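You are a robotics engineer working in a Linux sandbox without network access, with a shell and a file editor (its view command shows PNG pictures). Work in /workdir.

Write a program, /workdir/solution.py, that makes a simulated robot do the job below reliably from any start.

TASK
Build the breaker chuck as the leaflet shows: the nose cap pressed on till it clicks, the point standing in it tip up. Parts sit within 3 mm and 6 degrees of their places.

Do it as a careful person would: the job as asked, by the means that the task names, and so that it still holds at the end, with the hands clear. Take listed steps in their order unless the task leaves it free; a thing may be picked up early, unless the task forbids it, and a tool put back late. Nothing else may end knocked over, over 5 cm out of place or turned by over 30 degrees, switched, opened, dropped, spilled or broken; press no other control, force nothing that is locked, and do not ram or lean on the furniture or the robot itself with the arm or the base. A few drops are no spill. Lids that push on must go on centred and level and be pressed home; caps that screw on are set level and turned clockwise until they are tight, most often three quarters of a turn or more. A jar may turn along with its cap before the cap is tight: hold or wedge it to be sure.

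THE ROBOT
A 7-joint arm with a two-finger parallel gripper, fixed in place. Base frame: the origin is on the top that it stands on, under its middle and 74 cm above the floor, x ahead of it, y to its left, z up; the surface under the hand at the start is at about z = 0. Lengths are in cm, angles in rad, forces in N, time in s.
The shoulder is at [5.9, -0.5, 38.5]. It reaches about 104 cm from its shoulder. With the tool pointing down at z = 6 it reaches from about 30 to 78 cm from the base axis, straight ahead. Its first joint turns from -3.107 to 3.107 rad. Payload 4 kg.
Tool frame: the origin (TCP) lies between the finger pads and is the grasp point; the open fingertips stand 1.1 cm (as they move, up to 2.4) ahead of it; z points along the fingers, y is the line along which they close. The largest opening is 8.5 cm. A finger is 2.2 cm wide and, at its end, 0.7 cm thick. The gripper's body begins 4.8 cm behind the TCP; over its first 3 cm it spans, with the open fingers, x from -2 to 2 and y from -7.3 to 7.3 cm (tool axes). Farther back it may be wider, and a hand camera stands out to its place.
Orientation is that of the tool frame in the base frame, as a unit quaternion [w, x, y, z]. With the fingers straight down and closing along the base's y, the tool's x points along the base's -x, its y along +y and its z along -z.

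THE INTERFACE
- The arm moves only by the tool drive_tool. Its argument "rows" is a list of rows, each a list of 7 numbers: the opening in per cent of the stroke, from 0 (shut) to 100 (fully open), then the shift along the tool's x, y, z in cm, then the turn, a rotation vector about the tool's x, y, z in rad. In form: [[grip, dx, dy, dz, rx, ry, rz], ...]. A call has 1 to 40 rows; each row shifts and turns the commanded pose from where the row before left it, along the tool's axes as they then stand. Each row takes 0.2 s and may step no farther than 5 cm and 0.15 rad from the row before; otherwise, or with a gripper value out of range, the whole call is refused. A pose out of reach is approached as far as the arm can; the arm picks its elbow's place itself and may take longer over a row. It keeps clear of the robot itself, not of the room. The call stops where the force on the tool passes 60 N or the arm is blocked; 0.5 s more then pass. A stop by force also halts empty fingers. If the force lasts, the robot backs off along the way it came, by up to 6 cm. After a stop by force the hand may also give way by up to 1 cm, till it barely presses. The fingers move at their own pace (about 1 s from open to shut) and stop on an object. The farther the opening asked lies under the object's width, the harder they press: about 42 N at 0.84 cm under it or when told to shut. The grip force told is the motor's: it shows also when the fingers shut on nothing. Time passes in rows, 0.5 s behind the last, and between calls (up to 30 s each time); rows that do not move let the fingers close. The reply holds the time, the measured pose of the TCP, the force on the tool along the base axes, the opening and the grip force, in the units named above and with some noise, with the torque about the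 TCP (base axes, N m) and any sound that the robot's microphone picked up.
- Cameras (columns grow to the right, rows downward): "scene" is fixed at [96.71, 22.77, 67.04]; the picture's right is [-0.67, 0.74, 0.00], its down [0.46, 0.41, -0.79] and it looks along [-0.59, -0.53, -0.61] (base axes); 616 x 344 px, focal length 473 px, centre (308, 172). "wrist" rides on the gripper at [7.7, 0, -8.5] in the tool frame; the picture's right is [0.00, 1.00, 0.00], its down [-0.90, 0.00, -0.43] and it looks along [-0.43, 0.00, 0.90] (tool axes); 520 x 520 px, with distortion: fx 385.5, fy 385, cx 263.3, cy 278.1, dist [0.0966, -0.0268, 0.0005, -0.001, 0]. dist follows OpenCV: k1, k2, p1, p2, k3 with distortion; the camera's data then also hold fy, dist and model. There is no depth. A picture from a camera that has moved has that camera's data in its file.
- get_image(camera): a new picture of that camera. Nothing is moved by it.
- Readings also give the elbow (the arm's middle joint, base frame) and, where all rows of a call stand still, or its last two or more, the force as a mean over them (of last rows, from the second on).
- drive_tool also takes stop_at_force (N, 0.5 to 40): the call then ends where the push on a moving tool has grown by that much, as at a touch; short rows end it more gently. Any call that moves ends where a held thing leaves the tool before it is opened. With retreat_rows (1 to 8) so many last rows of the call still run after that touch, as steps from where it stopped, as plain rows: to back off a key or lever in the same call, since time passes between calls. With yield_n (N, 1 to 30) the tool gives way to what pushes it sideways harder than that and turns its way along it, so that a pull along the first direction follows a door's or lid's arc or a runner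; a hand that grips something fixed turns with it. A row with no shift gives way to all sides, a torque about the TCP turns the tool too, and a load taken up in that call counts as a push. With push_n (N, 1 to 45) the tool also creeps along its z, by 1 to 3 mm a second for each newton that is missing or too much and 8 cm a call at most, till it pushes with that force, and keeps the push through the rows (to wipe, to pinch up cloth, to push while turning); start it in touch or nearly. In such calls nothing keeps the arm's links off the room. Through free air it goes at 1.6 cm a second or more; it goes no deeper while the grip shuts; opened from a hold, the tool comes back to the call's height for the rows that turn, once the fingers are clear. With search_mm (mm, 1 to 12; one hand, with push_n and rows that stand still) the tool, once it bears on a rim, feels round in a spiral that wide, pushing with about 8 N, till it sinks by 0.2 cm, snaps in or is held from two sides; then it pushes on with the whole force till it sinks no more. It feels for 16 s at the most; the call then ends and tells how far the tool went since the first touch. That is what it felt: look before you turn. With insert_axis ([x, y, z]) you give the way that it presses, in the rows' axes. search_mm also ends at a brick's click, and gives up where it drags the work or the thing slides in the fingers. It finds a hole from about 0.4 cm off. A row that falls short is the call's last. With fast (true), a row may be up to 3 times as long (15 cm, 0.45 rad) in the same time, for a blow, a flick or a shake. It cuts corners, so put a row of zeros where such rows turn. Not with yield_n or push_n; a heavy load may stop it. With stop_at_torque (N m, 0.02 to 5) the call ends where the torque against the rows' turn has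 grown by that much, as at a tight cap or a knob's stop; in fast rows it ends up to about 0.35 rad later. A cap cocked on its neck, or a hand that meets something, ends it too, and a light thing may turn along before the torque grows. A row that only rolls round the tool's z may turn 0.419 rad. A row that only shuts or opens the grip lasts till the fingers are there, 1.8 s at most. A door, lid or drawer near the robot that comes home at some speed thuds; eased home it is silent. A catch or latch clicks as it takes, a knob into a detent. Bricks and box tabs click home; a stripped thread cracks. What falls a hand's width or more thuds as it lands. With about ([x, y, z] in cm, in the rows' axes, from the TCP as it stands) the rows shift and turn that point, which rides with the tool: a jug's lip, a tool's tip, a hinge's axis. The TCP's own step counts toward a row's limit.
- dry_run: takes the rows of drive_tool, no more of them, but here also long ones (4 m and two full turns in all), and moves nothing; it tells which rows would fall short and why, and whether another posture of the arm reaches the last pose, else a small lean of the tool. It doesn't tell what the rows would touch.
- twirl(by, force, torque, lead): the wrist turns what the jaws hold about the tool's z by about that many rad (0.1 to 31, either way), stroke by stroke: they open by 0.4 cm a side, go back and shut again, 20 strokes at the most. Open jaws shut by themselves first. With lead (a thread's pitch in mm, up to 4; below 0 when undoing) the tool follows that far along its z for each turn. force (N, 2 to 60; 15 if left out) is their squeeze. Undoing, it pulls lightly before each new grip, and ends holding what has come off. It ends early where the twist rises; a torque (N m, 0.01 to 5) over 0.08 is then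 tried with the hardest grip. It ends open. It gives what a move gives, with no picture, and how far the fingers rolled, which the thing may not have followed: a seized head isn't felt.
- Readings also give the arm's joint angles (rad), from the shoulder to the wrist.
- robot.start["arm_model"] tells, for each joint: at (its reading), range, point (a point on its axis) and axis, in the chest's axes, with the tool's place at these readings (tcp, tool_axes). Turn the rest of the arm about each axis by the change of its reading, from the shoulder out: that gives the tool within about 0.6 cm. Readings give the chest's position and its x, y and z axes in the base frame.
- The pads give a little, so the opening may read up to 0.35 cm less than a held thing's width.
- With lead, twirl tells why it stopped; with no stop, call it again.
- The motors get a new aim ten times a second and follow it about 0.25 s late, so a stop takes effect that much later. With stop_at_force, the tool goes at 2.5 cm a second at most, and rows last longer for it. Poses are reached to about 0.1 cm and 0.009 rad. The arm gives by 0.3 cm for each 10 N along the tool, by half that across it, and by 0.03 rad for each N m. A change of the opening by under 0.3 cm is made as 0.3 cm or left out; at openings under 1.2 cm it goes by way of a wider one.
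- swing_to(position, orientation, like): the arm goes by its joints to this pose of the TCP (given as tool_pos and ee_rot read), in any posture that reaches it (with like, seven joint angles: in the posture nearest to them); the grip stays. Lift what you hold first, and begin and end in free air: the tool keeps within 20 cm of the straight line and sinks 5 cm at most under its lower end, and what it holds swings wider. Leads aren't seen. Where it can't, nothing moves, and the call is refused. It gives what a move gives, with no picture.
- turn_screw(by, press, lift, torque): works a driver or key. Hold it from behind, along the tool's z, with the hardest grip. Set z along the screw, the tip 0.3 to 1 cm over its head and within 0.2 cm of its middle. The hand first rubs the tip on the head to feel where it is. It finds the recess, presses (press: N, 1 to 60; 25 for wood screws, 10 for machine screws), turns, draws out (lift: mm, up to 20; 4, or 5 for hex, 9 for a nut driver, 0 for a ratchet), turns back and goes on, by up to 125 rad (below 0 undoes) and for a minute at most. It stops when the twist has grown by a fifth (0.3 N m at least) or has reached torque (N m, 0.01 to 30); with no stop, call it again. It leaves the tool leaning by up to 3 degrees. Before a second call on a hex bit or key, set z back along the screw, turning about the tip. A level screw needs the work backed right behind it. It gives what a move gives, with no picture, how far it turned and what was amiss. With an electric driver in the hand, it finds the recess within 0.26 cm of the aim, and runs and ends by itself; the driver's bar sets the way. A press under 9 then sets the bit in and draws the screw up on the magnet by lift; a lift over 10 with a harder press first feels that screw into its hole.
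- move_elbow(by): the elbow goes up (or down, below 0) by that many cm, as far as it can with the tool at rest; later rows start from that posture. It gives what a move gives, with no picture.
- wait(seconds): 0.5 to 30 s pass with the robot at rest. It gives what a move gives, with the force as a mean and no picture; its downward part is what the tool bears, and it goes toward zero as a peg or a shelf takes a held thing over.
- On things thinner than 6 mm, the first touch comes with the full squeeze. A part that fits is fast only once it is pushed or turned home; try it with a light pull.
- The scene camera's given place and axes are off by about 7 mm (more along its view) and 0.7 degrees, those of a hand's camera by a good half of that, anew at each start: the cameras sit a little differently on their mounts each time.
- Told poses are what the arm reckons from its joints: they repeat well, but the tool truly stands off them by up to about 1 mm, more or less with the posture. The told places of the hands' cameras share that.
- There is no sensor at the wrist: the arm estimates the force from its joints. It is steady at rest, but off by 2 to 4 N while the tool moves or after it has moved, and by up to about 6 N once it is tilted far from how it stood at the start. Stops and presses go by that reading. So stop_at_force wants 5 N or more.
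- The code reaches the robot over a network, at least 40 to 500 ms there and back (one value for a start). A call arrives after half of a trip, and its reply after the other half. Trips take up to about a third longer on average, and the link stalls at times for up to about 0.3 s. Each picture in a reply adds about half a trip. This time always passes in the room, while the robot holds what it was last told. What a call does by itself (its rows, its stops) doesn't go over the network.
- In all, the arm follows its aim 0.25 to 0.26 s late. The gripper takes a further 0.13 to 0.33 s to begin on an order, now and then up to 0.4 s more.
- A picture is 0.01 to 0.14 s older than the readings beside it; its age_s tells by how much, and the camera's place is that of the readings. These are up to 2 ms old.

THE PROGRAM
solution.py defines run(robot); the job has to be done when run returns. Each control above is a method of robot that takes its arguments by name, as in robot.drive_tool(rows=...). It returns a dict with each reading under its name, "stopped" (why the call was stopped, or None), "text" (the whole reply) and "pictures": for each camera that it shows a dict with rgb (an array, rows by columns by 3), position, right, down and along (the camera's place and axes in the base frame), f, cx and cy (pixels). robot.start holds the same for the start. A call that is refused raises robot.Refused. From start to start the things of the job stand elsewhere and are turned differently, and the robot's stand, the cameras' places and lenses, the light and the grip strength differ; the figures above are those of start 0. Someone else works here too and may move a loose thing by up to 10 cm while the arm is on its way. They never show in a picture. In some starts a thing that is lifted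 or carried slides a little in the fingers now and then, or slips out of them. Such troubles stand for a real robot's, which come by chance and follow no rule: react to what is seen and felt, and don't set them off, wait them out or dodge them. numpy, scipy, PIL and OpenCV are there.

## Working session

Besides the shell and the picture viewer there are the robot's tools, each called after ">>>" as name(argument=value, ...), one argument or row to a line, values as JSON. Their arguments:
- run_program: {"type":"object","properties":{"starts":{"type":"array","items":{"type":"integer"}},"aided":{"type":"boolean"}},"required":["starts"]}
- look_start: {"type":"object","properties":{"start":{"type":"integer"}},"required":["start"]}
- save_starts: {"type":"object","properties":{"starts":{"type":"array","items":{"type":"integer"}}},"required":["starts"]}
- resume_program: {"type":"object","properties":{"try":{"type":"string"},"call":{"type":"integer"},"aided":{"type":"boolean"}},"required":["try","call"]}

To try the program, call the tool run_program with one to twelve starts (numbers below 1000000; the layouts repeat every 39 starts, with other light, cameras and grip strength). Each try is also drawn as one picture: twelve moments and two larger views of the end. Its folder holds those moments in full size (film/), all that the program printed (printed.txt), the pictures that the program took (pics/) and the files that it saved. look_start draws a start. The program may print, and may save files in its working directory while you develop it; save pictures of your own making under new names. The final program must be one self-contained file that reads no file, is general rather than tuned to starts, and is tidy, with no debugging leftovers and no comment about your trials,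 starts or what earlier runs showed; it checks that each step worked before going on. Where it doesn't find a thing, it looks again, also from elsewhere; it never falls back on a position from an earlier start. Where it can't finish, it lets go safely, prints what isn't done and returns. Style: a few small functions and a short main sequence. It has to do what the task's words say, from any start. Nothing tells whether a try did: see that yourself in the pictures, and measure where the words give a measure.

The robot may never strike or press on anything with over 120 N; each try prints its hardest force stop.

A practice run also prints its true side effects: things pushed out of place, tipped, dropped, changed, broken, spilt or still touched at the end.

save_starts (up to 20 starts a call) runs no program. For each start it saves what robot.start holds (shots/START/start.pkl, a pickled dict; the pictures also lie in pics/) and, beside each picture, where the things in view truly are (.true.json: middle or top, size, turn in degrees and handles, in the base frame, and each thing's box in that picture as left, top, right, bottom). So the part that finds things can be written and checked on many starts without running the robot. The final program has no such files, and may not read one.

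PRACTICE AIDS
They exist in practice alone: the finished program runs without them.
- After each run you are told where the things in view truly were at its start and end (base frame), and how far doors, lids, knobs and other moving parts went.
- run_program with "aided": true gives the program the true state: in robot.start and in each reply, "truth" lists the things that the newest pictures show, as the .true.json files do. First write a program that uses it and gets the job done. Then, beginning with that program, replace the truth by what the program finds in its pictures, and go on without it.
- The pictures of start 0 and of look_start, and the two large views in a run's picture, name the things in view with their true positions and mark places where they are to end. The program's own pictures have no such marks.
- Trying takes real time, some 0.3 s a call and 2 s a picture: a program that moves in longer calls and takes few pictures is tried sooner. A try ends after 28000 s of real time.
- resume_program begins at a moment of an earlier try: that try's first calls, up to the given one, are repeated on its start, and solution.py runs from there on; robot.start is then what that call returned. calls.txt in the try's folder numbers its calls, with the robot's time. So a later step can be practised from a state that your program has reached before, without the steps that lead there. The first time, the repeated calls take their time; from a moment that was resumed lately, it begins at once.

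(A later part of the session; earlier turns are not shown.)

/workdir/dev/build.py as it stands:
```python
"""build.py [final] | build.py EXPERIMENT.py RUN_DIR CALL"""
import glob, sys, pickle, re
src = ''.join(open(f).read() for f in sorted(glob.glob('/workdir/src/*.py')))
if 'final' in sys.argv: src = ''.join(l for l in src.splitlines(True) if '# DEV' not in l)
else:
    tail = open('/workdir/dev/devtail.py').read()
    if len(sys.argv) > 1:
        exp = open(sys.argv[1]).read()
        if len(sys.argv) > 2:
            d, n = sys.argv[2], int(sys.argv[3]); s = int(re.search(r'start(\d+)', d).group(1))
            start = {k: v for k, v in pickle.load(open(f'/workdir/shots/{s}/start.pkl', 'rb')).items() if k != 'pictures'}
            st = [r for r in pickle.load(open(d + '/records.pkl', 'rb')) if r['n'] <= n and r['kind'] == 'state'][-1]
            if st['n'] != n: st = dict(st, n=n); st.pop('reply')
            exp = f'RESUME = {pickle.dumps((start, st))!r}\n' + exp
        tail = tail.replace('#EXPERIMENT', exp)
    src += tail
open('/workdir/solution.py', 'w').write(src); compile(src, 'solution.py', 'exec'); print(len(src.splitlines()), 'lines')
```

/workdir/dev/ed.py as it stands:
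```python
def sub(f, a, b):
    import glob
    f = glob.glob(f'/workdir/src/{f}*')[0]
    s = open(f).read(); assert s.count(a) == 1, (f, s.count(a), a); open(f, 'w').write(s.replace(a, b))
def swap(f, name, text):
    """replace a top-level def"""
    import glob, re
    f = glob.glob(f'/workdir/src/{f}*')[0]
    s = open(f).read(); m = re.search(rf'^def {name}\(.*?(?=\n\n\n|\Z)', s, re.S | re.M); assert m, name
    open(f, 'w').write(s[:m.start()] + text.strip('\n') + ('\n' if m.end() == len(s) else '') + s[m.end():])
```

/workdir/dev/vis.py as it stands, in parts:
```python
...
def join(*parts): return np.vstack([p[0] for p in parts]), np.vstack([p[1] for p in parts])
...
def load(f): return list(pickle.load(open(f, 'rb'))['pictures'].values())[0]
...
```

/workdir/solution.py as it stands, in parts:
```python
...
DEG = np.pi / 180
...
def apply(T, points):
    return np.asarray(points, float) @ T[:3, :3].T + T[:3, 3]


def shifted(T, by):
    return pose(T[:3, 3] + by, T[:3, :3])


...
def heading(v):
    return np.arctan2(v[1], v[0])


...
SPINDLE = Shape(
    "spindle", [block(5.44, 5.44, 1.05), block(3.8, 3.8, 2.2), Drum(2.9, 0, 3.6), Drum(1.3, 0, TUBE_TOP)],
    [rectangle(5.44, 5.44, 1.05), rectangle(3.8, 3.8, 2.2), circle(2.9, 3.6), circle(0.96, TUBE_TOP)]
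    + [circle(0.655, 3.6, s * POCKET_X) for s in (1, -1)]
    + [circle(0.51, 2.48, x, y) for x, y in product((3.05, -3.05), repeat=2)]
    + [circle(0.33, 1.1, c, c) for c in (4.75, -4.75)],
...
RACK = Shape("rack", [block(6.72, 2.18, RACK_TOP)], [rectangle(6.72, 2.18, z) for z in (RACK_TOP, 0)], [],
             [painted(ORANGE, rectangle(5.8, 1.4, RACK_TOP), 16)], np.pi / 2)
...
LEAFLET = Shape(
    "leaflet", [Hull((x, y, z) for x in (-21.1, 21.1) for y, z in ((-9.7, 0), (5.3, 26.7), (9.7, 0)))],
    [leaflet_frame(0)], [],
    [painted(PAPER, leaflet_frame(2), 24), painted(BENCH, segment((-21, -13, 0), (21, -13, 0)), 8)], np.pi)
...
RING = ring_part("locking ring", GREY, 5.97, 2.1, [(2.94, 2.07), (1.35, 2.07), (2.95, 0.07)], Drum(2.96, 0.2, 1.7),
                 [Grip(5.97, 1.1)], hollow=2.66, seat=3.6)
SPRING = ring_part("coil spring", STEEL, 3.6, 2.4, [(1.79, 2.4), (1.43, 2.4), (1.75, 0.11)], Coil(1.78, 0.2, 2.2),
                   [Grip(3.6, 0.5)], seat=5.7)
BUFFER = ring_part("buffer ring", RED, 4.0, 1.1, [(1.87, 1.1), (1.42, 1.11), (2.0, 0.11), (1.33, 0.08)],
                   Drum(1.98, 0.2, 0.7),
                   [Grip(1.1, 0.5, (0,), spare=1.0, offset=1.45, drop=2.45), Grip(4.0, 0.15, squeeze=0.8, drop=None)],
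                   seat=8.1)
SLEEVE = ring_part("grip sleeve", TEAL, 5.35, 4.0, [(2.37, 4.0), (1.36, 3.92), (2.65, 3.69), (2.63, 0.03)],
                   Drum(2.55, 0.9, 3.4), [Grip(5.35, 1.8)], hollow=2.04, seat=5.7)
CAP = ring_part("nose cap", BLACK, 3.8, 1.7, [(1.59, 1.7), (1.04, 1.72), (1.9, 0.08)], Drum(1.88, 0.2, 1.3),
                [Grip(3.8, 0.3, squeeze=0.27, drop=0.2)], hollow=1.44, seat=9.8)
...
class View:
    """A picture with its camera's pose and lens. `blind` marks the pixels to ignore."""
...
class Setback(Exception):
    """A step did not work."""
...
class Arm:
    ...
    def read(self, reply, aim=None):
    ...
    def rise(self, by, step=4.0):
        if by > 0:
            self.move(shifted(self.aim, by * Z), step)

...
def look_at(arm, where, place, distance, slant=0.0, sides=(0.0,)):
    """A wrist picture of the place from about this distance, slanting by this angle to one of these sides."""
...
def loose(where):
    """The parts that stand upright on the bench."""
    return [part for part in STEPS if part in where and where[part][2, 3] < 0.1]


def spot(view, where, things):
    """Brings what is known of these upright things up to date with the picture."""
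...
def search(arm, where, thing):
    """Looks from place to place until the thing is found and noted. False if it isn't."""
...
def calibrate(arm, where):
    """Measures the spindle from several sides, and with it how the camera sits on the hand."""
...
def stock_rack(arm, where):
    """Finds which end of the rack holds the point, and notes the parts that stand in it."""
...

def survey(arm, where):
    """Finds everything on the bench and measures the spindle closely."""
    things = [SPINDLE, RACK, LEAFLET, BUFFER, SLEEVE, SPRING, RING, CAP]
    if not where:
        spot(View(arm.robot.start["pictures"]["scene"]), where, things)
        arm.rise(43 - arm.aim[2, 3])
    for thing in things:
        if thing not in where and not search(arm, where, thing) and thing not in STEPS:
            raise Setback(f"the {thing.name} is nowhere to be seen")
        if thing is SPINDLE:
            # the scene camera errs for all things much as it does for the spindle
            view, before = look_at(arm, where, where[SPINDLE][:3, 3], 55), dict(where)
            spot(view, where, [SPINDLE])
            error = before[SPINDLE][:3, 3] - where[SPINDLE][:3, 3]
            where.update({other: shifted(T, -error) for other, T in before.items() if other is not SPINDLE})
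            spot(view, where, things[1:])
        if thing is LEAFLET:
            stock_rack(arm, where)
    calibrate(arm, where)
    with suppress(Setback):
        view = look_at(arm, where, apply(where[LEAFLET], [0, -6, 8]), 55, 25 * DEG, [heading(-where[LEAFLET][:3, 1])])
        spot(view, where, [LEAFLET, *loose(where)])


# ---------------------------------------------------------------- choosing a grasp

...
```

```bash
cd /workdir && python - <<'E'
exec(open('/workdir/dev/ed.py').read())
swap('60','survey','''def survey(arm, where):
    """Finds everything on the bench and measures the spindle closely."""
    fixtures, parts = [SPINDLE, RACK, LEAFLET], [BUFFER, SLEEVE, SPRING, RING, CAP]
    if not where:
        spot(View(arm.robot.start["pictures"]["scene"]), where, fixtures + parts)
        arm.rise(43 - arm.aim[2, 3])
    for thing in fixtures:
        if thing not in where and not search(arm, where, thing):
            raise Setback(f"the {thing.name} is nowhere to be seen")
        if thing is SPINDLE:
            # the scene camera errs for all things much as it does for the spindle
            view, before = look_at(arm, where, where[SPINDLE][:3, 3], 55), dict(where)
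            spot(view, where, [SPINDLE])
            error = before[SPINDLE][:3, 3] - where[SPINDLE][:3, 3]
            where.update({other: shifted(T, -error) for other, T in before.items() if other is not SPINDLE})
            spot(view, where, [RACK, LEAFLET, *parts])
    stock_rack(arm, where)
    calibrate(arm, where)
    with suppress(Setback):
        view = look_at(arm, where, apply(where[LEAFLET], [0, -6, 8]), 55, 25 * DEG, [heading(-where[LEAFLET][:3, 1])])
        spot(view, where, [LEAFLET, *loose(where)])
    for part in parts:
        if part not in where:
            search(arm, where, part)
''')
E
python dev/build.py final && awk 'length>120{print FNR": "length}' solution.py; diff final_v2.py solution.py; cp solution.py final_v3.py
```

```text
1455 lines
462a463,467
> def in_batches(function, rows, size):
>     """The function's values for all the rows, worked out batch by batch to spare memory."""
>     return np.concatenate([function(rows[i:i + size]) for i in range(0, len(rows), size)])
> 
> 
562,563c567,568
<     twists = grid(span, [step] * 3 + [step / shape.size] * 3)
<     support = view.support(placed(seen(view, shape, T), pivot @ poses(twists) @ local), blur=1.2)
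---
>     twists, outline = grid(span, [step] * 3 + [step / shape.size] * 3), seen(view, shape, T)
>     support = in_batches(lambda some: view.support(placed(outline, pivot @ poses(some) @ local), 1.2), twists, 400)
589c594
<         colour = colour_match(view, shape, turned, places)
---
>         colour = in_batches(lambda some: colour_match(view, shape, turned, some), places, 5000)
605c610
<         return patch_match(view, roller, poses(options @ np.eye(6)[[0, 1, 5]]) @ rest)
---
>         return in_batches(lambda T: patch_match(view, roller, T), poses(options @ np.eye(6)[[0, 1, 5]]) @ rest, 2000)
1042c1047
<     things = [SPINDLE, RACK, LEAFLET, BUFFER, SLEEVE, SPRING, RING, CAP]
---
>     fixtures, parts = [SPINDLE, RACK, LEAFLET], [BUFFER, SLEEVE, SPRING, RING, CAP]
1044c1049
<         spot(View(arm.robot.start["pictures"]["scene"]), where, things)
---
>         spot(View(arm.robot.start["pictures"]["scene"]), where, fixtures + parts)
1046,1047c1051,1052
<     for thing in things:
<         if thing not in where and not search(arm, where, thing) and thing not in STEPS:
---
>     for thing in fixtures:
>         if thing not in where and not search(arm, where, thing):
1055,1057c1060,1061
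<             spot(view, where, things[1:])
<         if thing is LEAFLET:
<             stock_rack(arm, where)
---
>             spot(view, where, [RACK, LEAFLET, *parts])
>     stock_rack(arm, where)
1061a1066,1068
>     for part in parts:
>         if part not in where:
>             search(arm, where, part)
```

>>> run_program(
  starts=[144,145,146,147,148,149,150,151,152,153,180,181],
  aided=false,
)

```text
start 144: the program ran to its end; ended at 528 s after 261 calls; force stops 0; side effects: none; picture: runs/033_start144/film.png
truly, at the start (base frame, cm): locking roller middle [25.3, 20.6, 3.4], turned 9.0 degrees; locking roller middle [29.5, 21.3, 3.4], turned 9.0 degrees; locking ring middle [39.6, 30.1, 1.1], turned -88.0 degrees; coil spring middle [58.5, 10.1, 1.2], turned 57.0 degrees; buffer ring middle [29.3, 27.8, 0.6], turned 89.0 degrees; grip sleeve middle [69.1, 34.9, 2.0], turned 98.0 degrees; short breaker point middle [20.8, 19.9, 8.4], turned 9.0 degrees; rubber nose cap middle [41.7, 1.7, 0.9], turned -50.0 degrees
truly, at the end (base frame, cm): locking ring middle [44.5, 19.6, 4.7], turned -108.0 degrees; grip sleeve middle [44.6, 19.6, 7.7], turned -147.0 degrees; short breaker point middle [44.5, 19.5, 14.0], turned -85.0 degrees; rubber nose cap middle [44.5, 19.6, 10.7], turned -56.0 degrees; chuck leaflet middle [35.3, 44.9, 13.3], turned -1.0 degrees
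Trying again: the coil spring slipped in the fingers.
The chuck is built.

start 145: the program ran to its end; ended at 456 s after 223 calls; force stops 0; side effects: none; picture: runs/033_start145/film.png
truly, at the start (base frame, cm): locking roller middle [40.3, 25.6, 3.4], turned 9.0 degrees; locking roller middle [44.5, 26.3, 3.4], turned 9.0 degrees; locking ring middle [75.1, 20.3, 1.1], turned 33.0 degrees; coil spring middle [82.1, 28.6, 1.2], turned -71.0 degrees; buffer ring middle [50.4, 31.0, 0.6], turned -108.0 degrees; grip sleeve middle [77.2, 38.5, 2.0], turned -139.0 degrees; short breaker point middle [35.8, 24.9, 8.4], turned 9.0 degrees; rubber nose cap middle [33.1, 33.2, 0.9], turned 130.0 degrees; chuck leaflet middle [49.3, 54.5, 13.3], turned 12.0 degrees
truly, at the end (base frame, cm): locking ring middle [59.6, 24.6, 4.7], turned 42.0 degrees; grip sleeve middle [59.4, 24.7, 7.7], turned -71.0 degrees; short breaker point middle [59.5, 24.6, 14.0], turned 69.0 degrees; rubber nose cap middle [59.5, 24.6, 10.7], turned 137.0 degrees
The chuck is built.

start 146: the program ran to its end; ended at 2312 s after 884 calls; force stops 0; side effects: none; picture: runs/033_start146/film.png
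truly, at the start (base frame, cm): locking roller middle [35.3, 30.6, 3.4], turned 9.0 degrees; locking roller middle [39.5, 31.3, 3.4], turned 9.0 degrees; locking ring middle [73.3, 23.2, 1.1], turned -99.0 degrees; coil spring middle [84.4, 46.0, 1.2], turned 87.0 degrees; buffer ring middle [72.2, 33.4, 0.6], turned 169.0 degrees; grip sleeve middle [43.2, 40.3, 2.0], turned 42.0 degrees; short breaker point middle [30.8, 29.9, 8.4], turned 9.0 degrees; rubber nose cap middle [25.5, 21.6, 0.9], turned -108.0 degrees; chuck leaflet middle [55.8, 60.0, 13.3], turned 0.0 degrees
truly, at the end (base frame, cm): locking ring middle [54.5, 29.7, 4.7], turned -89.0 degrees; coil spring middle [54.5, 29.5, 6.9], turned -173.0 degrees; buffer ring middle [55.2, 29.7, 10.8], turned -179.0 degrees; grip sleeve middle [43.2, 40.3, 2.0], turned 42.0 degrees; short breaker point middle [30.8, 29.9, 8.4], turned 9.0 degrees; rubber nose cap middle [25.5, 21.6, 0.9], turned -108.0 degrees; battery cover middle [-10.7, 22.3, 2.1], turned 9.0 degrees; circuit board middle [-10.4, 33.5, 0.7], turned 12.0 degrees
Trying again: the buffer ring is nowhere to be seen.
Trying again: the buffer ring is nowhere to be seen.
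Trying again: the buffer ring is nowhere to be seen.
Trying again: the buffer ring is nowhere to be seen.
Trying again: the buffer ring is nowhere to be seen.
Trying again: the buffer ring is nowhere to be seen.
Trying again: the buffer ring is nowhere to be seen.
Trying again: the buffer ring is nowhere to be seen.
Trying again: the buffer ring is nowhere to be seen.
Stopped: the buffer ring is nowhere to be seen. Not done: buffer ring, grip sleeve, nose cap, point.

start 147: the program ran to its end; ended at 431 s after 228 calls; force stops 0; side effects: none; picture: runs/033_start147/film.png
truly, at the start (base frame, cm): locking roller middle [35.3, 35.6, 3.4], turned 9.0 degrees; locking roller middle [39.5, 36.3, 3.4], turned 9.0 degrees; locking ring middle [70.1, 41.6, 1.1], turned -43.0 degrees; coil spring middle [45.5, 43.2, 1.2], turned -45.0 degrees; buffer ring middle [61.4, 44.6, 0.6], turned 26.0 degrees; grip sleeve middle [62.2, 22.8, 2.0], turned -170.0 degrees; short breaker point middle [30.8, 34.9, 8.4], turned 9.0 degrees; rubber nose cap middle [53.0, 22.6, 0.9], turned 42.0 degrees
truly, at the end (base frame, cm): locking ring middle [54.5, 34.5, 4.7], turned -48.0 degrees; grip sleeve middle [54.6, 34.6, 7.7], turned -146.0 degrees; short breaker point middle [54.5, 34.6, 14.0], turned 39.0 degrees; rubber nose cap middle [54.5, 34.6, 10.7], turned 80.0 degrees
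The chuck is built.

start 148: the program ran to its end; ended at 441 s after 228 calls; force stops 0; side effects: none; picture: runs/033_start148/film.png
truly, at the start (base frame, cm): locking roller middle [63.8, 34.7, 3.4], turned -126.0 degrees; locking roller middle [61.4, 31.3, 3.4], turned -126.0 degrees; locking ring middle [39.6, -0.4, 1.1], turned -12.0 degrees; coil spring middle [53.0, 4.4, 1.2], turned 76.0 degrees; buffer ring middle [40.3, 15.0, 0.6], turned 162.0 degrees; grip sleeve middle [63.8, 24.1, 2.0], turned 125.0 degrees; short breaker point middle [66.5, 38.4, 8.4], turned -126.0 degrees; rubber nose cap middle [75.6, 37.6, 0.9], turned 116.0 degrees; chuck leaflet middle [75.1, 4.3, 13.3], turned -129.0 degrees
truly, at the end (base frame, cm): locking ring middle [49.6, 21.9, 4.7], turned 27.0 degrees; grip sleeve middle [49.6, 21.8, 7.7], turned 134.0 degrees; short breaker point middle [49.6, 21.9, 14.0], turned -125.0 degrees; rubber nose cap middle [49.6, 21.9, 10.7], turned 109.0 degrees
The chuck is built.

start 149: the program ran to its end; ended at 574 s after 258 calls; force stops 0; side effects: none; picture: runs/033_start149/film.png
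truly, at the start (base frame, cm): locking roller middle [35.3, 35.6, 3.4], turned 9.0 degrees; locking roller middle [39.5, 36.3, 3.4], turned 9.0 degrees; locking ring middle [64.2, 32.6, 1.1], turned 159.0 degrees; coil spring middle [43.7, 24.6, 1.2], turned -6.0 degrees; buffer ring middle [72.0, 46.1, 0.6], turned 4.0 degrees; grip sleeve middle [89.3, 38.5, 2.0], turned -159.0 degrees; short breaker point middle [30.8, 34.9, 8.4], turned 9.0 degrees; rubber nose cap middle [51.6, 44.5, 0.9], turned 53.0 degrees; chuck leaflet middle [48.7, 64.7, 13.3], turned 14.0 degrees
truly, at the end (base frame, cm): locking ring middle [54.6, 34.6, 4.7], turned 167.0 degrees; grip sleeve middle [54.5, 34.6, 7.7], turned -150.0 degrees; short breaker point middle [54.5, 34.6, 14.0], turned 40.0 degrees; rubber nose cap middle [54.5, 34.6, 10.7], turned 43.0 degrees
Trying again: the coil spring isn't between the fingers.
The chuck is built.

start 150: the program ran to its end; ended at 482 s after 229 calls; force stops 0; side effects: none; picture: runs/033_start150/film.png
truly, at the start (base frame, cm): locking roller middle [44.5, 26.3, 3.4], turned 9.0 degrees; locking ring middle [67.7, 37.1, 1.1], turned -72.0 degrees; coil spring middle [50.4, 23.9, 1.2], turned -107.0 degrees; buffer ring middle [43.6, 34.8, 0.6], turned 163.0 degrees; grip sleeve middle [88.9, 28.1, 2.0], turned -24.0 degrees; short breaker point middle [35.8, 24.9, 8.4], turned 9.0 degrees; rubber nose cap middle [58.6, 7.3, 0.9], turned 44.0 degrees; circuit board middle [-5.4, 28.5, 0.7], turned 12.0 degrees; battery cover middle [-5.7, 17.3, 2.1], turned 9.0 degrees
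truly, at the end (base frame, cm): locking ring middle [59.6, 24.6, 4.7], turned -78.0 degrees; grip sleeve middle [59.4, 24.5, 7.7], turned -120.0 degrees; short breaker point middle [59.5, 24.6, 14.0], turned 69.0 degrees; rubber nose cap middle [59.5, 24.6, 10.7], turned 53.0 degrees
The chuck is built.

start 151: the program ran to its end; ended at 455 s after 219 calls; force stops 0; side effects: none; picture: runs/033_start151/film.png
truly, at the start (base frame, cm): locking roller middle [30.3, 25.6, 3.4], turned 9.0 degrees; locking roller middle [34.5, 26.3, 3.4], turned 9.0 degrees; locking ring middle [40.6, 37.1, 1.1], turned 58.0 degrees; coil spring middle [61.5, 21.8, 1.2], turned 48.0 degrees; buffer ring middle [61.5, 34.3, 0.6], turned 158.0 degrees; grip sleeve middle [72.2, 33.4, 2.0], turned 31.0 degrees; short breaker point middle [25.8, 24.9, 8.4], turned 9.0 degrees; rubber nose cap middle [37.9, 18.8, 0.9], turned 35.0 degrees; chuck leaflet middle [44.1, 53.5, 13.3], turned 0.0 degrees
truly, at the end (base frame, cm): locking ring middle [49.6, 24.7, 4.7], turned 22.0 degrees; grip sleeve middle [49.6, 24.6, 7.7], turned 55.0 degrees; short breaker point middle [49.5, 24.6, 14.0], turned -81.0 degrees; rubber nose cap middle [49.5, 24.6, 10.7], turned -16.0 degrees
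The chuck is built.

start 152: the program ran to its end; ended at 447 s after 231 calls; force stops 0; side effects: none; picture: runs/033_start152/film.png
truly, at the start (base frame, cm): locking roller middle [30.3, 25.6, 3.4], turned 9.0 degrees; locking roller middle [34.5, 26.3, 3.4], turned 9.0 degrees; locking ring middle [30.8, 35.7, 1.1], turned 145.0 degrees; coil spring middle [60.6, 16.2, 1.2], turned -73.0 degrees; buffer ring middle [70.2, 32.6, 0.6], turned -51.0 degrees; grip sleeve middle [52.4, 37.3, 2.0], turned -27.0 degrees; short breaker point middle [25.8, 24.9, 8.4], turned 9.0 degrees; rubber nose cap middle [16.6, 17.0, 0.9], turned 28.0 degrees; chuck leaflet middle [49.2, 56.1, 13.3], turned 9.0 degrees
truly, at the end (base frame, cm): locking ring middle [49.5, 24.7, 4.7], turned 109.0 degrees; grip sleeve middle [49.6, 24.7, 7.7], turned -17.0 degrees; short breaker point middle [49.5, 24.6, 14.0], turned -82.0 degrees; rubber nose cap middle [49.5, 24.6, 10.7], turned -153.0 degrees
The chuck is built.

start 153: the program ran to its end; ended at 479 s after 244 calls; force stops 0; side effects: none; picture: runs/033_start153/film.png
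truly, at the start (base frame, cm): locking roller middle [30.3, 25.6, 3.4], turned 9.0 degrees; locking roller middle [34.5, 26.3, 3.4], turned 9.0 degrees; locking ring middle [62.8, 19.6, 1.1], turned -25.0 degrees; coil spring middle [41.1, 35.4, 1.2], turned 1.0 degrees; buffer ring middle [46.8, 14.0, 0.6], turned 19.0 degrees; grip sleeve middle [73.3, 24.0, 2.0], turned -50.0 degrees; short breaker point middle [25.8, 24.9, 8.4], turned 9.0 degrees; rubber nose cap middle [25.5, 34.6, 0.9], turned 37.0 degrees
truly, at the end (base frame, cm): locking ring middle [49.5, 24.7, 4.7], turned 14.0 degrees; grip sleeve middle [49.5, 24.7, 7.7], turned -26.0 degrees; short breaker point middle [49.5, 24.6, 14.0], turned -83.0 degrees; rubber nose cap middle [49.5, 24.6, 10.7], turned 1.0 degrees
Trying again: the coil spring isn't between the fingers.
The chuck is built.

start 180: the program ran to its end; ended at 531 s after 277 calls; force stops 0; side effects: none; picture: runs/033_start180/film.png
truly, at the start (base frame, cm): locking roller middle [35.3, 35.6, 3.4], turned 9.0 degrees; locking roller middle [39.5, 36.3, 3.4], turned 9.0 degrees; locking ring middle [47.7, 17.9, 1.1], turned 7.0 degrees; coil spring middle [42.6, 46.9, 1.2], turned -12.0 degrees; buffer ring middle [77.3, 34.1, 0.6], turned -73.0 degrees; grip sleeve middle [67.5, 42.0, 2.0], turned -15.0 degrees; short breaker point middle [30.8, 34.9, 8.4], turned 9.0 degrees; rubber nose cap middle [25.2, 28.9, 0.9], turned -56.0 degrees
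truly, at the end (base frame, cm): locking ring middle [54.4, 34.6, 4.7], turned 19.0 degrees; grip sleeve middle [54.5, 34.7, 7.7], turned -6.0 degrees; short breaker point middle [54.5, 34.6, 14.0], turned 39.0 degrees; rubber nose cap middle [54.5, 34.6, 10.7], turned -77.0 degrees
Trying again: the locking ring isn't between the fingers.
The chuck is built.

start 181: the program ran to its end; ended at 432 s after 229 calls; force stops 0; side effects: none; picture: runs/033_start181/film.png
truly, at the start (base frame, cm): locking roller middle [63.8, 34.7, 3.4], turned -126.0 degrees; locking roller middle [61.4, 31.3, 3.4], turned -126.0 degrees; locking ring middle [51.7, -18.4, 1.1], turned 120.0 degrees; coil spring middle [39.4, 3.8, 1.2], turned -20.0 degrees; buffer ring middle [39.6, 28.2, 0.6], turned -40.0 degrees; grip sleeve middle [42.2, -10.6, 2.0], turned -30.0 degrees; short breaker point middle [66.5, 38.4, 8.4], turned -126.0 degrees; rubber nose cap middle [52.8, 32.7, 0.9], turned -67.0 degrees
truly, at the end (base frame, cm): locking ring middle [49.6, 21.8, 4.7], turned 175.0 degrees; grip sleeve middle [49.6, 21.8, 7.7], turned 54.0 degrees; short breaker point middle [49.6, 21.8, 14.0], turned -126.0 degrees; rubber nose cap middle [49.6, 21.9, 10.7], turned -74.0 degrees
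The chuck is built.
```

```bash
cd /workdir && python - <<'E'
import glob,json,numpy as np
for f in sorted(glob.glob('runs/033_start146/pics/*_*.json'))[30:56]:
    j=json.load(open(f)); p,a=np.array(j['position']),np.array(j['along'])
    print(f.split('/')[-1][:9],p.round(0),(p-a*(p[2]-9)/a[2])[:2].round(0),end=' | ')
E
sed -n '135,200p' runs/033_start146/calls.txt | tr '\n' ';'; cat dev/pv.py
```

```text
151_wrist [55. 29. 29.] [50. 33.] | 154_wrist [55. 29. 26.] [51. 32.] | 164_wrist [49. 50. 24.] [54. 32.] | 169_wrist [75. 26. 19.] [72. 30.] | 173_wrist [75. 26. 11.] [74. 27.] | 177_wrist [75. 26. 19.] [72. 30.] | 180_wrist [58. 23. 27.] [53. 29.] | 182_wrist [58. 23. 23.] [54. 28.] | 193_wrist [49. 51. 27.] [54. 30.] | 208_wrist [70. 14. 27.] [55. 29.] | 210_wrist [43. 10. 27.] [54. 29.] | 213_wrist [49. 20. 40.] [49. 20.] | 215_wrist [69. 30. 50.] [69. 30.] | 216_scene [111.  -9.  79.] [48. 33.] | 218_wrist [48. 42. 50.] [47. 42.] | 220_wrist [48. 18. 50.] [48. 18.] | 222_wrist [74. 28. 49.] [81. 29.] | 224_wrist [63. 48. 49.] [67. 53.] | 225_scene [111.  -9.  79.] [48. 33.] | 227_wrist [41. 54. 50.] [41. 54.] | 229_wrist [31. 38. 49.] [27. 31.] | 231_wrist [49.  8. 49.] [42.  6.] | 233_wrist [69.  5. 50.] [68.  5.] | 234_scene [111.  -9.  79.] [48. 33.] | 236_wrist [60. 29. 21.] [53. 27.] | 240_wrist [38. 26. 22.] [45. 26.] | 135 282.7 s drive_tool;136 287.1 s swing_to;137 291.5 s swing_to;138 291.7 s get_image;139 293.6 s drive_tool;140 296.9 s drive_tool;141 298.8 s drive_tool;142 299.0 s get_image;143 301.0 s drive_tool;144 302.7 s drive_tool;145 304.1 s drive_tool;146 304.4 s get_image;147 308.8 s swing_to;148 309.1 s get_image;149 311.8 s drive_tool;150 312.0 s get_image;151 313.5 s drive_tool;152 315.9 s drive_tool;153 317.0 s drive_tool;154 318.9 s drive_tool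;155 320.2 s drive_tool;156 321.3 s drive_tool;157 323.3 s drive_tool;158 327.6 s swing_to;159 331.9 s swing_to;160 332.1 s get_image;161 334.2 s drive_tool;162 337.1 s swing_to;163 338.6 s drive_tool;164 344.7 s drive_tool;165 346.5 s drive_tool;166 349.7 s swing_to;167 352.9 s swing_to;168 354.4 s drive_tool;169 359.8 s drive_tool;170 361.3 s drive_tool;171 363.4 s drive_tool;172 366.2 s swing_to;173 366.4 s get_image;174 370.9 s swing_to;175 371.1 s get_image;176 375.1 s swing_to;177 378.7 s swing_to;178 378.9 s get_image;179 383.8 s swing_to;180 384.0 s get_image;181 385.8 s get_image;182 390.2 s swing_to;183 390.4 s get_image;184 394.0 s swing_to;185 394.2 s get_image;186 399.1 s swing_to;187 399.3 s get_image;188 403.2 s swing_to;189 403.4 s get_image;190 405.0 s get_image;191 409.5 s swing_to;192 409.9 s get_image;193 413.1 s swing_to;194 413.4 s get_image;195 418.0 s swing_to;196 418.2 s get_image;197 421.7 s swing_to;198 421.9 s get_image;199 423.7 s get_image;200 428.4 s swing_to;from common import *
exec(_load())
ims = []
for a in sys.argv[2:]:
    d, ns = a.split(':'); P = pics_of('runs/' + d)
    ims += [overlay(View(P[int(n)]), [], 1, label=f'{d} {n}') for n in ns.split(',')]
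sheet('a', ims, int(sys.argv[1]))
```

View /workdir/runs/033_start146/film.png

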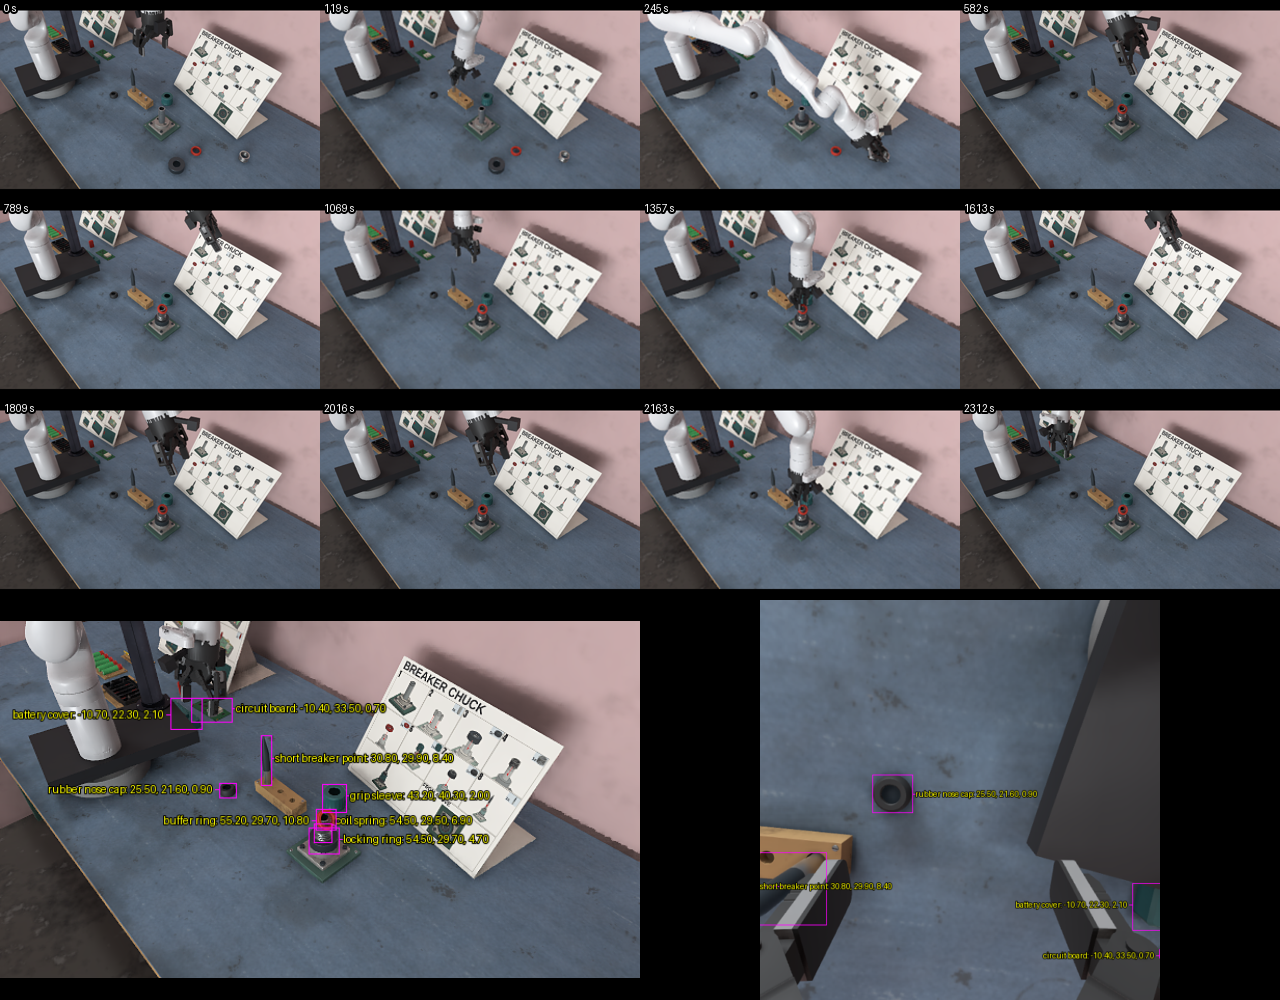

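```bash
cd /workdir && python - <<'E'
import cv2,numpy as np
d='runs/033_start146/pics/'
ims=[]
for n in (177,180,182,193,208,210):
    im=cv2.imread(d+f'{n}_wrist.png')
    im=im[170:470,113:413] if n<190 else im[278-100:278+100,163:363]
    im=cv2.resize(im,(420,420),interpolation=cv2.INTER_CUBIC); cv2.putText(im,str(n),(5,20),0,0.7,(0,255,255),2); ims.append(im)
cv2.imwrite('view/a.png',np.vstack([np.hstack(ims[:3]),np.hstack(ims[3:])]))
E
```

```text
(no output)
```

View /workdir/view/a.png

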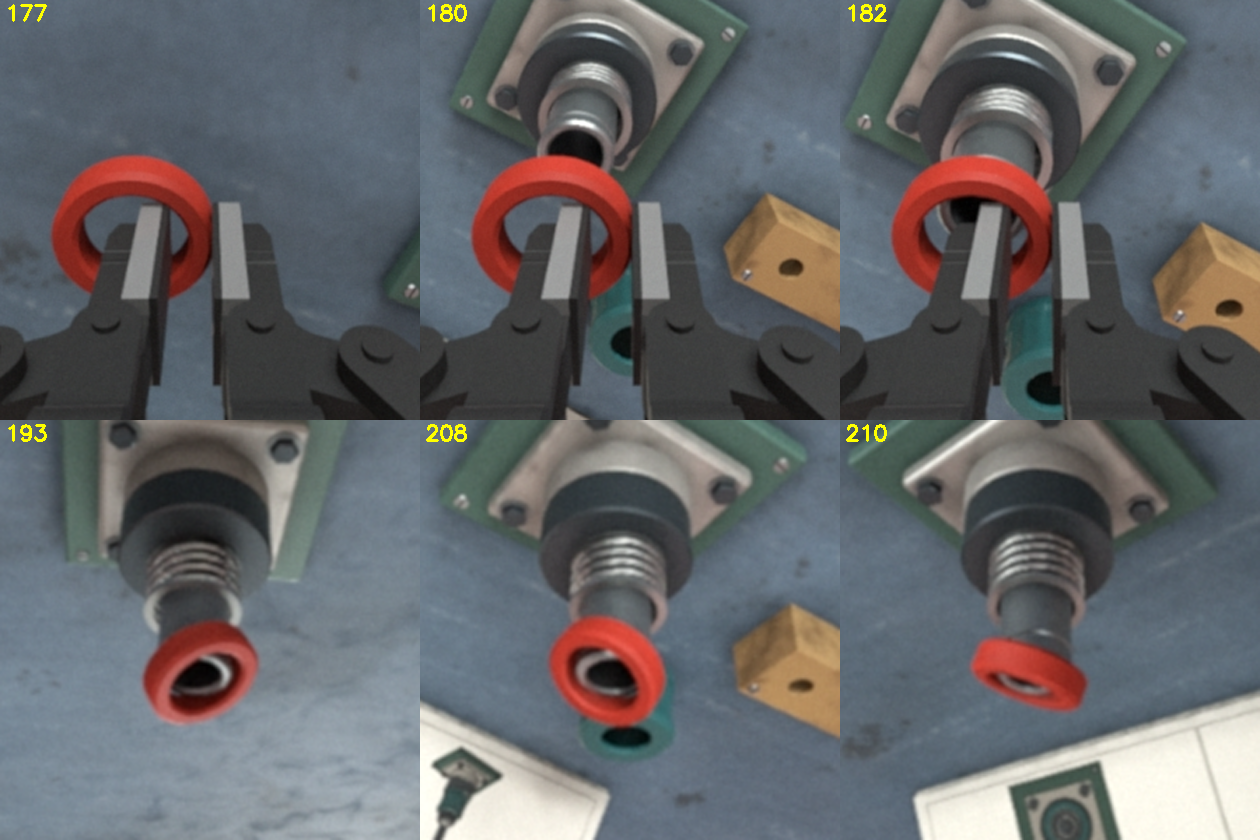

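```bash
cd /workdir && cat > dev/k7.py <<'E'
import glob,re,sys
n=0
for f in sorted(glob.glob('/workdir/runs/02[0-7]_start*/log.txt')):
    part=None; out=[]
    for l in open(f):
        m=re.match(r'\[\d+\] plan (.*?) \[',l)
        if m: part=m.group(1)
        if part=='buffer ring' and re.match(r'\[\d+\] (push|check buffer|press buffer)',l): out.append(re.sub(r'\s+',' ',l.split('] ',1)[1].strip())[:70])
    n+=bool(out)
    if len(out)>2 or any('False' in o for o in out): print(f.split('/')[-2],' | '.join(out))
print(n)
E
python dev/k7.py | cut -c1-330
```

```text
020_start10 push [-0.04 0.01 0.31] [-3.1 -0.6 8.5] 1.12 True | push [0.01 0.04 0.38] [ 0.6 -0.4 1.3] 1.12 False | push [0.05 0.03 0.34] [-1.6 -2. 10.4] 1.12 True | push [ 0.02 -0.04 0.27] [-0.8 0.3 2. ] 1.12 False | push [ 0.02 -0.05 0.28] [ 0.7 -1.1 7.1] 1.12 True | check buffer ring 0.83 [0.56]
020_start14 push [0. 0.02 0.37] [-1.1 -0.4 7.3] 1.12 True | push [-0.01 -0.08 0.31] [-0.9 0.2 -0.6] 1.12 False | push [ 0.04 -0.05 0.28] [-2.5 -2.6 6.8] 1.12 True | check buffer ring 0.09 [0.7] | press buffer ring 8.05 [-0.4 -1.9 7.3] 3.11 TRUE [44.5, 29.7, 8.7] til | press buffer ring 8.06 [-2.2 -1.4 7.6] 3.11 TRUE [44.5, 29.7,
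020_start15 push [ 0. -0.02 0.39] [0.7 0.6 3.9] 1.09 False | push [ 0.02 -0.03 0.37] [-1.1 -0.3 10.5] 1.09 True | push [-0.05 -0.09 0.29] [-0.1 2.3 3.5] 1.09 False | push [-0.04 -0.11 0.06] [-0.3 1.8 4.1] 1.09 True | check buffer ring 0.78 [0.57]
020_start36 push [ 0. -0.01 0.15] [ 0.4 -0.2 0.7] 1.11 False | check buffer ring 0.83 [0.59]
020_start37 push [0.01 0.04 0.26] [-1.6 -0.8 2.3] 1.12 False | push [0.01 0.04 0.24] [-2.9 -2. 7.2] 1.12 True | check buffer ring -0.04 [0.49] | press buffer ring 8.09 [-2. -2. 9.] 3.13 TRUE [54.5, 34.7, 8.6] tilt 0 | press buffer ring 8.1 [-3.2 -1.9 7.4] 3.13 TRUE [54.5, 34.7, 8.7] tilt | check buffer ring 0.81 [0.61]
020_start9 push [-0.06 -0.05 0.19] [-0.9 0.5 0.9] 1.09 False | push [-0.04 -0.06 -0.03] [0.1 0.2 1. ] 1.09 True | check buffer ring 0.81 [0.53]
021_start24 push [-0.08 0.06 0.04] [ 2. -3.4 1.6] 1.09 False | check buffer ring 0.85 [0.58]
022_start41 push [-0.06 -0.1 0.27] [-0.6 -1.6 0.8] 1.15 False | push [-0. -0.09 0.27] [-2.7 -4. 6.4] 1.15 True | check buffer ring 0.02 [0.62] | press buffer ring 8.07 [-1.1 -2.8 9.8] 3.09 | press buffer ring 8.08 [-2.4 -2.3 9.1] 3.09 | check buffer ring 0.83 [0.6]
022_start63 push [-0. -0.03 0.23] [-0.1 0.8 0.9] 1.08 False | push [-0.03 -0.02 -0.04] [ 0.1 -0.6 2.5] 1.08 True | check buffer ring 0.82 [0.53]
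022_start69 push [-0.01 -0. 0.28] [-0.5 -0.2 1. ] 1.09 False | push [-0. 0.01 0.27] [-1.8 -1.3 5.5] 1.09 True | check buffer ring 0.03 [0.38] | press buffer ring 8.04 [-2. -1.1 5.8] 3.16 | press buffer ring 8.0 [-0.3 0.6 5.5] 3.16 | check buffer ring 0.84 [0.56]
023_start21 push [ 0. -0. 0.29] [-0.5 -0.8 0.7] 1.08 False | push [ 0.02 -0. 0.29] [-2.4 -2.1 7.2] 1.08 True | check buffer ring -0.05 [0.62] | press buffer ring 8.06 [-3.1 -2.4 7.9] 3.17 TRUE [54.6, 29.6, 8.7] til | press buffer ring 8.08 [-3.4 -1.8 7.8] 3.12 TRUE [54.5, 29.6, 8.7] til | check buffer ring 0.83 [0.54]
024_start29 push [0.05 0.01 0.22] [-0.5 1. 1.1] 1.08 False | push [0.06 0.02 0.21] [-2. 0.2 5.8] 1.08 True | check buffer ring -0.03 [0.51] | press buffer ring 8.06 [-2.9 -1.1 8. ] 3.13 TRUE [54.5, 29.7, 8.7] til | press buffer ring 8.06 [-3.6 -1.5 7.6] 3.1 TRUE [54.5, 29.7, 8.7] tilt | check buffer ring 0.78 [0.54]
025_start45 push [-0. -0. 0.29] [0.5 0.7 0.6] 1.09 False | push [-0. -0.01 0.27] [-1.6 1.4 8.2] 1.09 True | check buffer ring 0.82 [0.51]
025_start47 push [-0.03 -0.05 0.32] [ 0.6 -0.8 0. ] 1.08 False | push [ 0. -0.03 0.04] [-2. -0.1 4.5] 1.08 True | check buffer ring 0.82 [0.52]
025_start49 push [-0. -0. 0.27] [ 0.7 -0.5 -0.9] 1.12 False | push [ 0.02 -0.01 0.07] [-0.2 -1.3 2.4] 1.12 True | check buffer ring 0.83 [0.58]
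025_start50 push [-0.03 0.01 0.28] [ 0.3 -1.5 -1.5] 1.08 False | push [-0.01 -0. 0.27] [-1.3 -1.8 4.6] 1.08 True | check buffer ring 0.84 [0.66]
025_start51 push [-0.03 -0.05 0.16] [0.7 0.7 0.8] 1.08 False | push [-0.03 -0.04 -0. ] [0.4 0.9 0.7] 1.08 True | check buffer ring 0.74 [0.48]
025_start53 push [ 0.03 -0.03 0.37] [-0.5 0.4 0.6] 1.15 False | push [ 0.05 -0.02 0.29] [-2. -0.8 7.7] 1.15 True | check buffer ring 0.05 [0.6] | press buffer ring 10.45 [-0.5 0.5 1.4] 3.17 | press buffer ring 8.11 [-3.3 -1.3 8.9] 3.13 | check buffer ring 0.84 [0.56]
026_start56 push [-0.03 -0.03 0.28] [-0.1 0. 1.1] 1.12 False | push [ 0. -0.04 0.08] [-0.5 -0.7 3.3] 1.12 True | check buffer ring 0.85 [0.55]
026_start58 push [ 0.06 -0.02 0.31] [-1.5 1. 1.1] 1.08 False | push [ 0.07 -0.03 0.27] [-3.1 0.6 8.6] 1.08 True | check buffer ring 0.79 [0.58]
026_start59 check buffer ring 0.07 [0.17] | press buffer ring 7.65 [ 0. -0.1 1.6] 3.08 thud, thud | press buffer ring 7.71 [-0.1 1.6 2.9] 3.12 thud, thud | check buffer ring 0.07 [0.13] | check buffer ring 0.01 [0.14] | check buffer ring 0.09 [0.17] | press buffer ring 7.62 [ 0.6 0.3 -0.2] 3.08 thud, thud | press buffer ring 7.6
026_start61 push [-0.01 0.01 0.23] [ 0.9 0.2 -0.3] 1.12 False | push [0.02 0.02 0.25] [-0.2 -0.9 5.4] 1.12 True | check buffer ring 0.85 [0.6]
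026_start68 push [-0.02 0.03 0.25] [-0.2 -0.8 0.3] 1.13 False | push [-0.06 -0.02 -0.09] [-2. -0.2 1. ] 1.13 True | check buffer ring 0.85 [0.63]
027_start75 push [ 0.02 -0.06 0.28] [-1.7 -1.4 0.9] 1.12 False | push [ 0.04 -0.06 0.27] [-3.1 -2.1 7.7] 1.12 True | check buffer ring 0.83 [0.5]
027_start78 push [-0.01 0.06 0.01] [-1.8 1.6 2.9] 1.16 True | check buffer ring 0.13 [0.19] | press buffer ring 8.31 [2.5 1.9 1.1] 3.16 | press buffer ring 10.01 [2.2 0.6 1.9] 3.25 | check buffer ring 0.13 [0.14] | check buffer ring 0.09 [0.08] | push [ 0.02 -0.03 -0.01] [0.5 0.9 0.3] 1.08 True | check buffer ring 0.83 [0.58]
027_start81 push [-0.01 0.04 0.29] [-0.4 0.7 -0.1] 1.08 False | push [0. 0.04 0.28] [-2.6 -0.9 6.1] 1.08 True | check buffer ring 0.81 [0.59]
027_start96 push [-0.01 -0.05 0.22] [ 0.8 0.3 -1.1] 1.1 False | push [ 0.02 -0.03 -0.05] [ 0. -0.7 0.6] 1.1 True | check buffer ring 0.81 [0.51]
66
```

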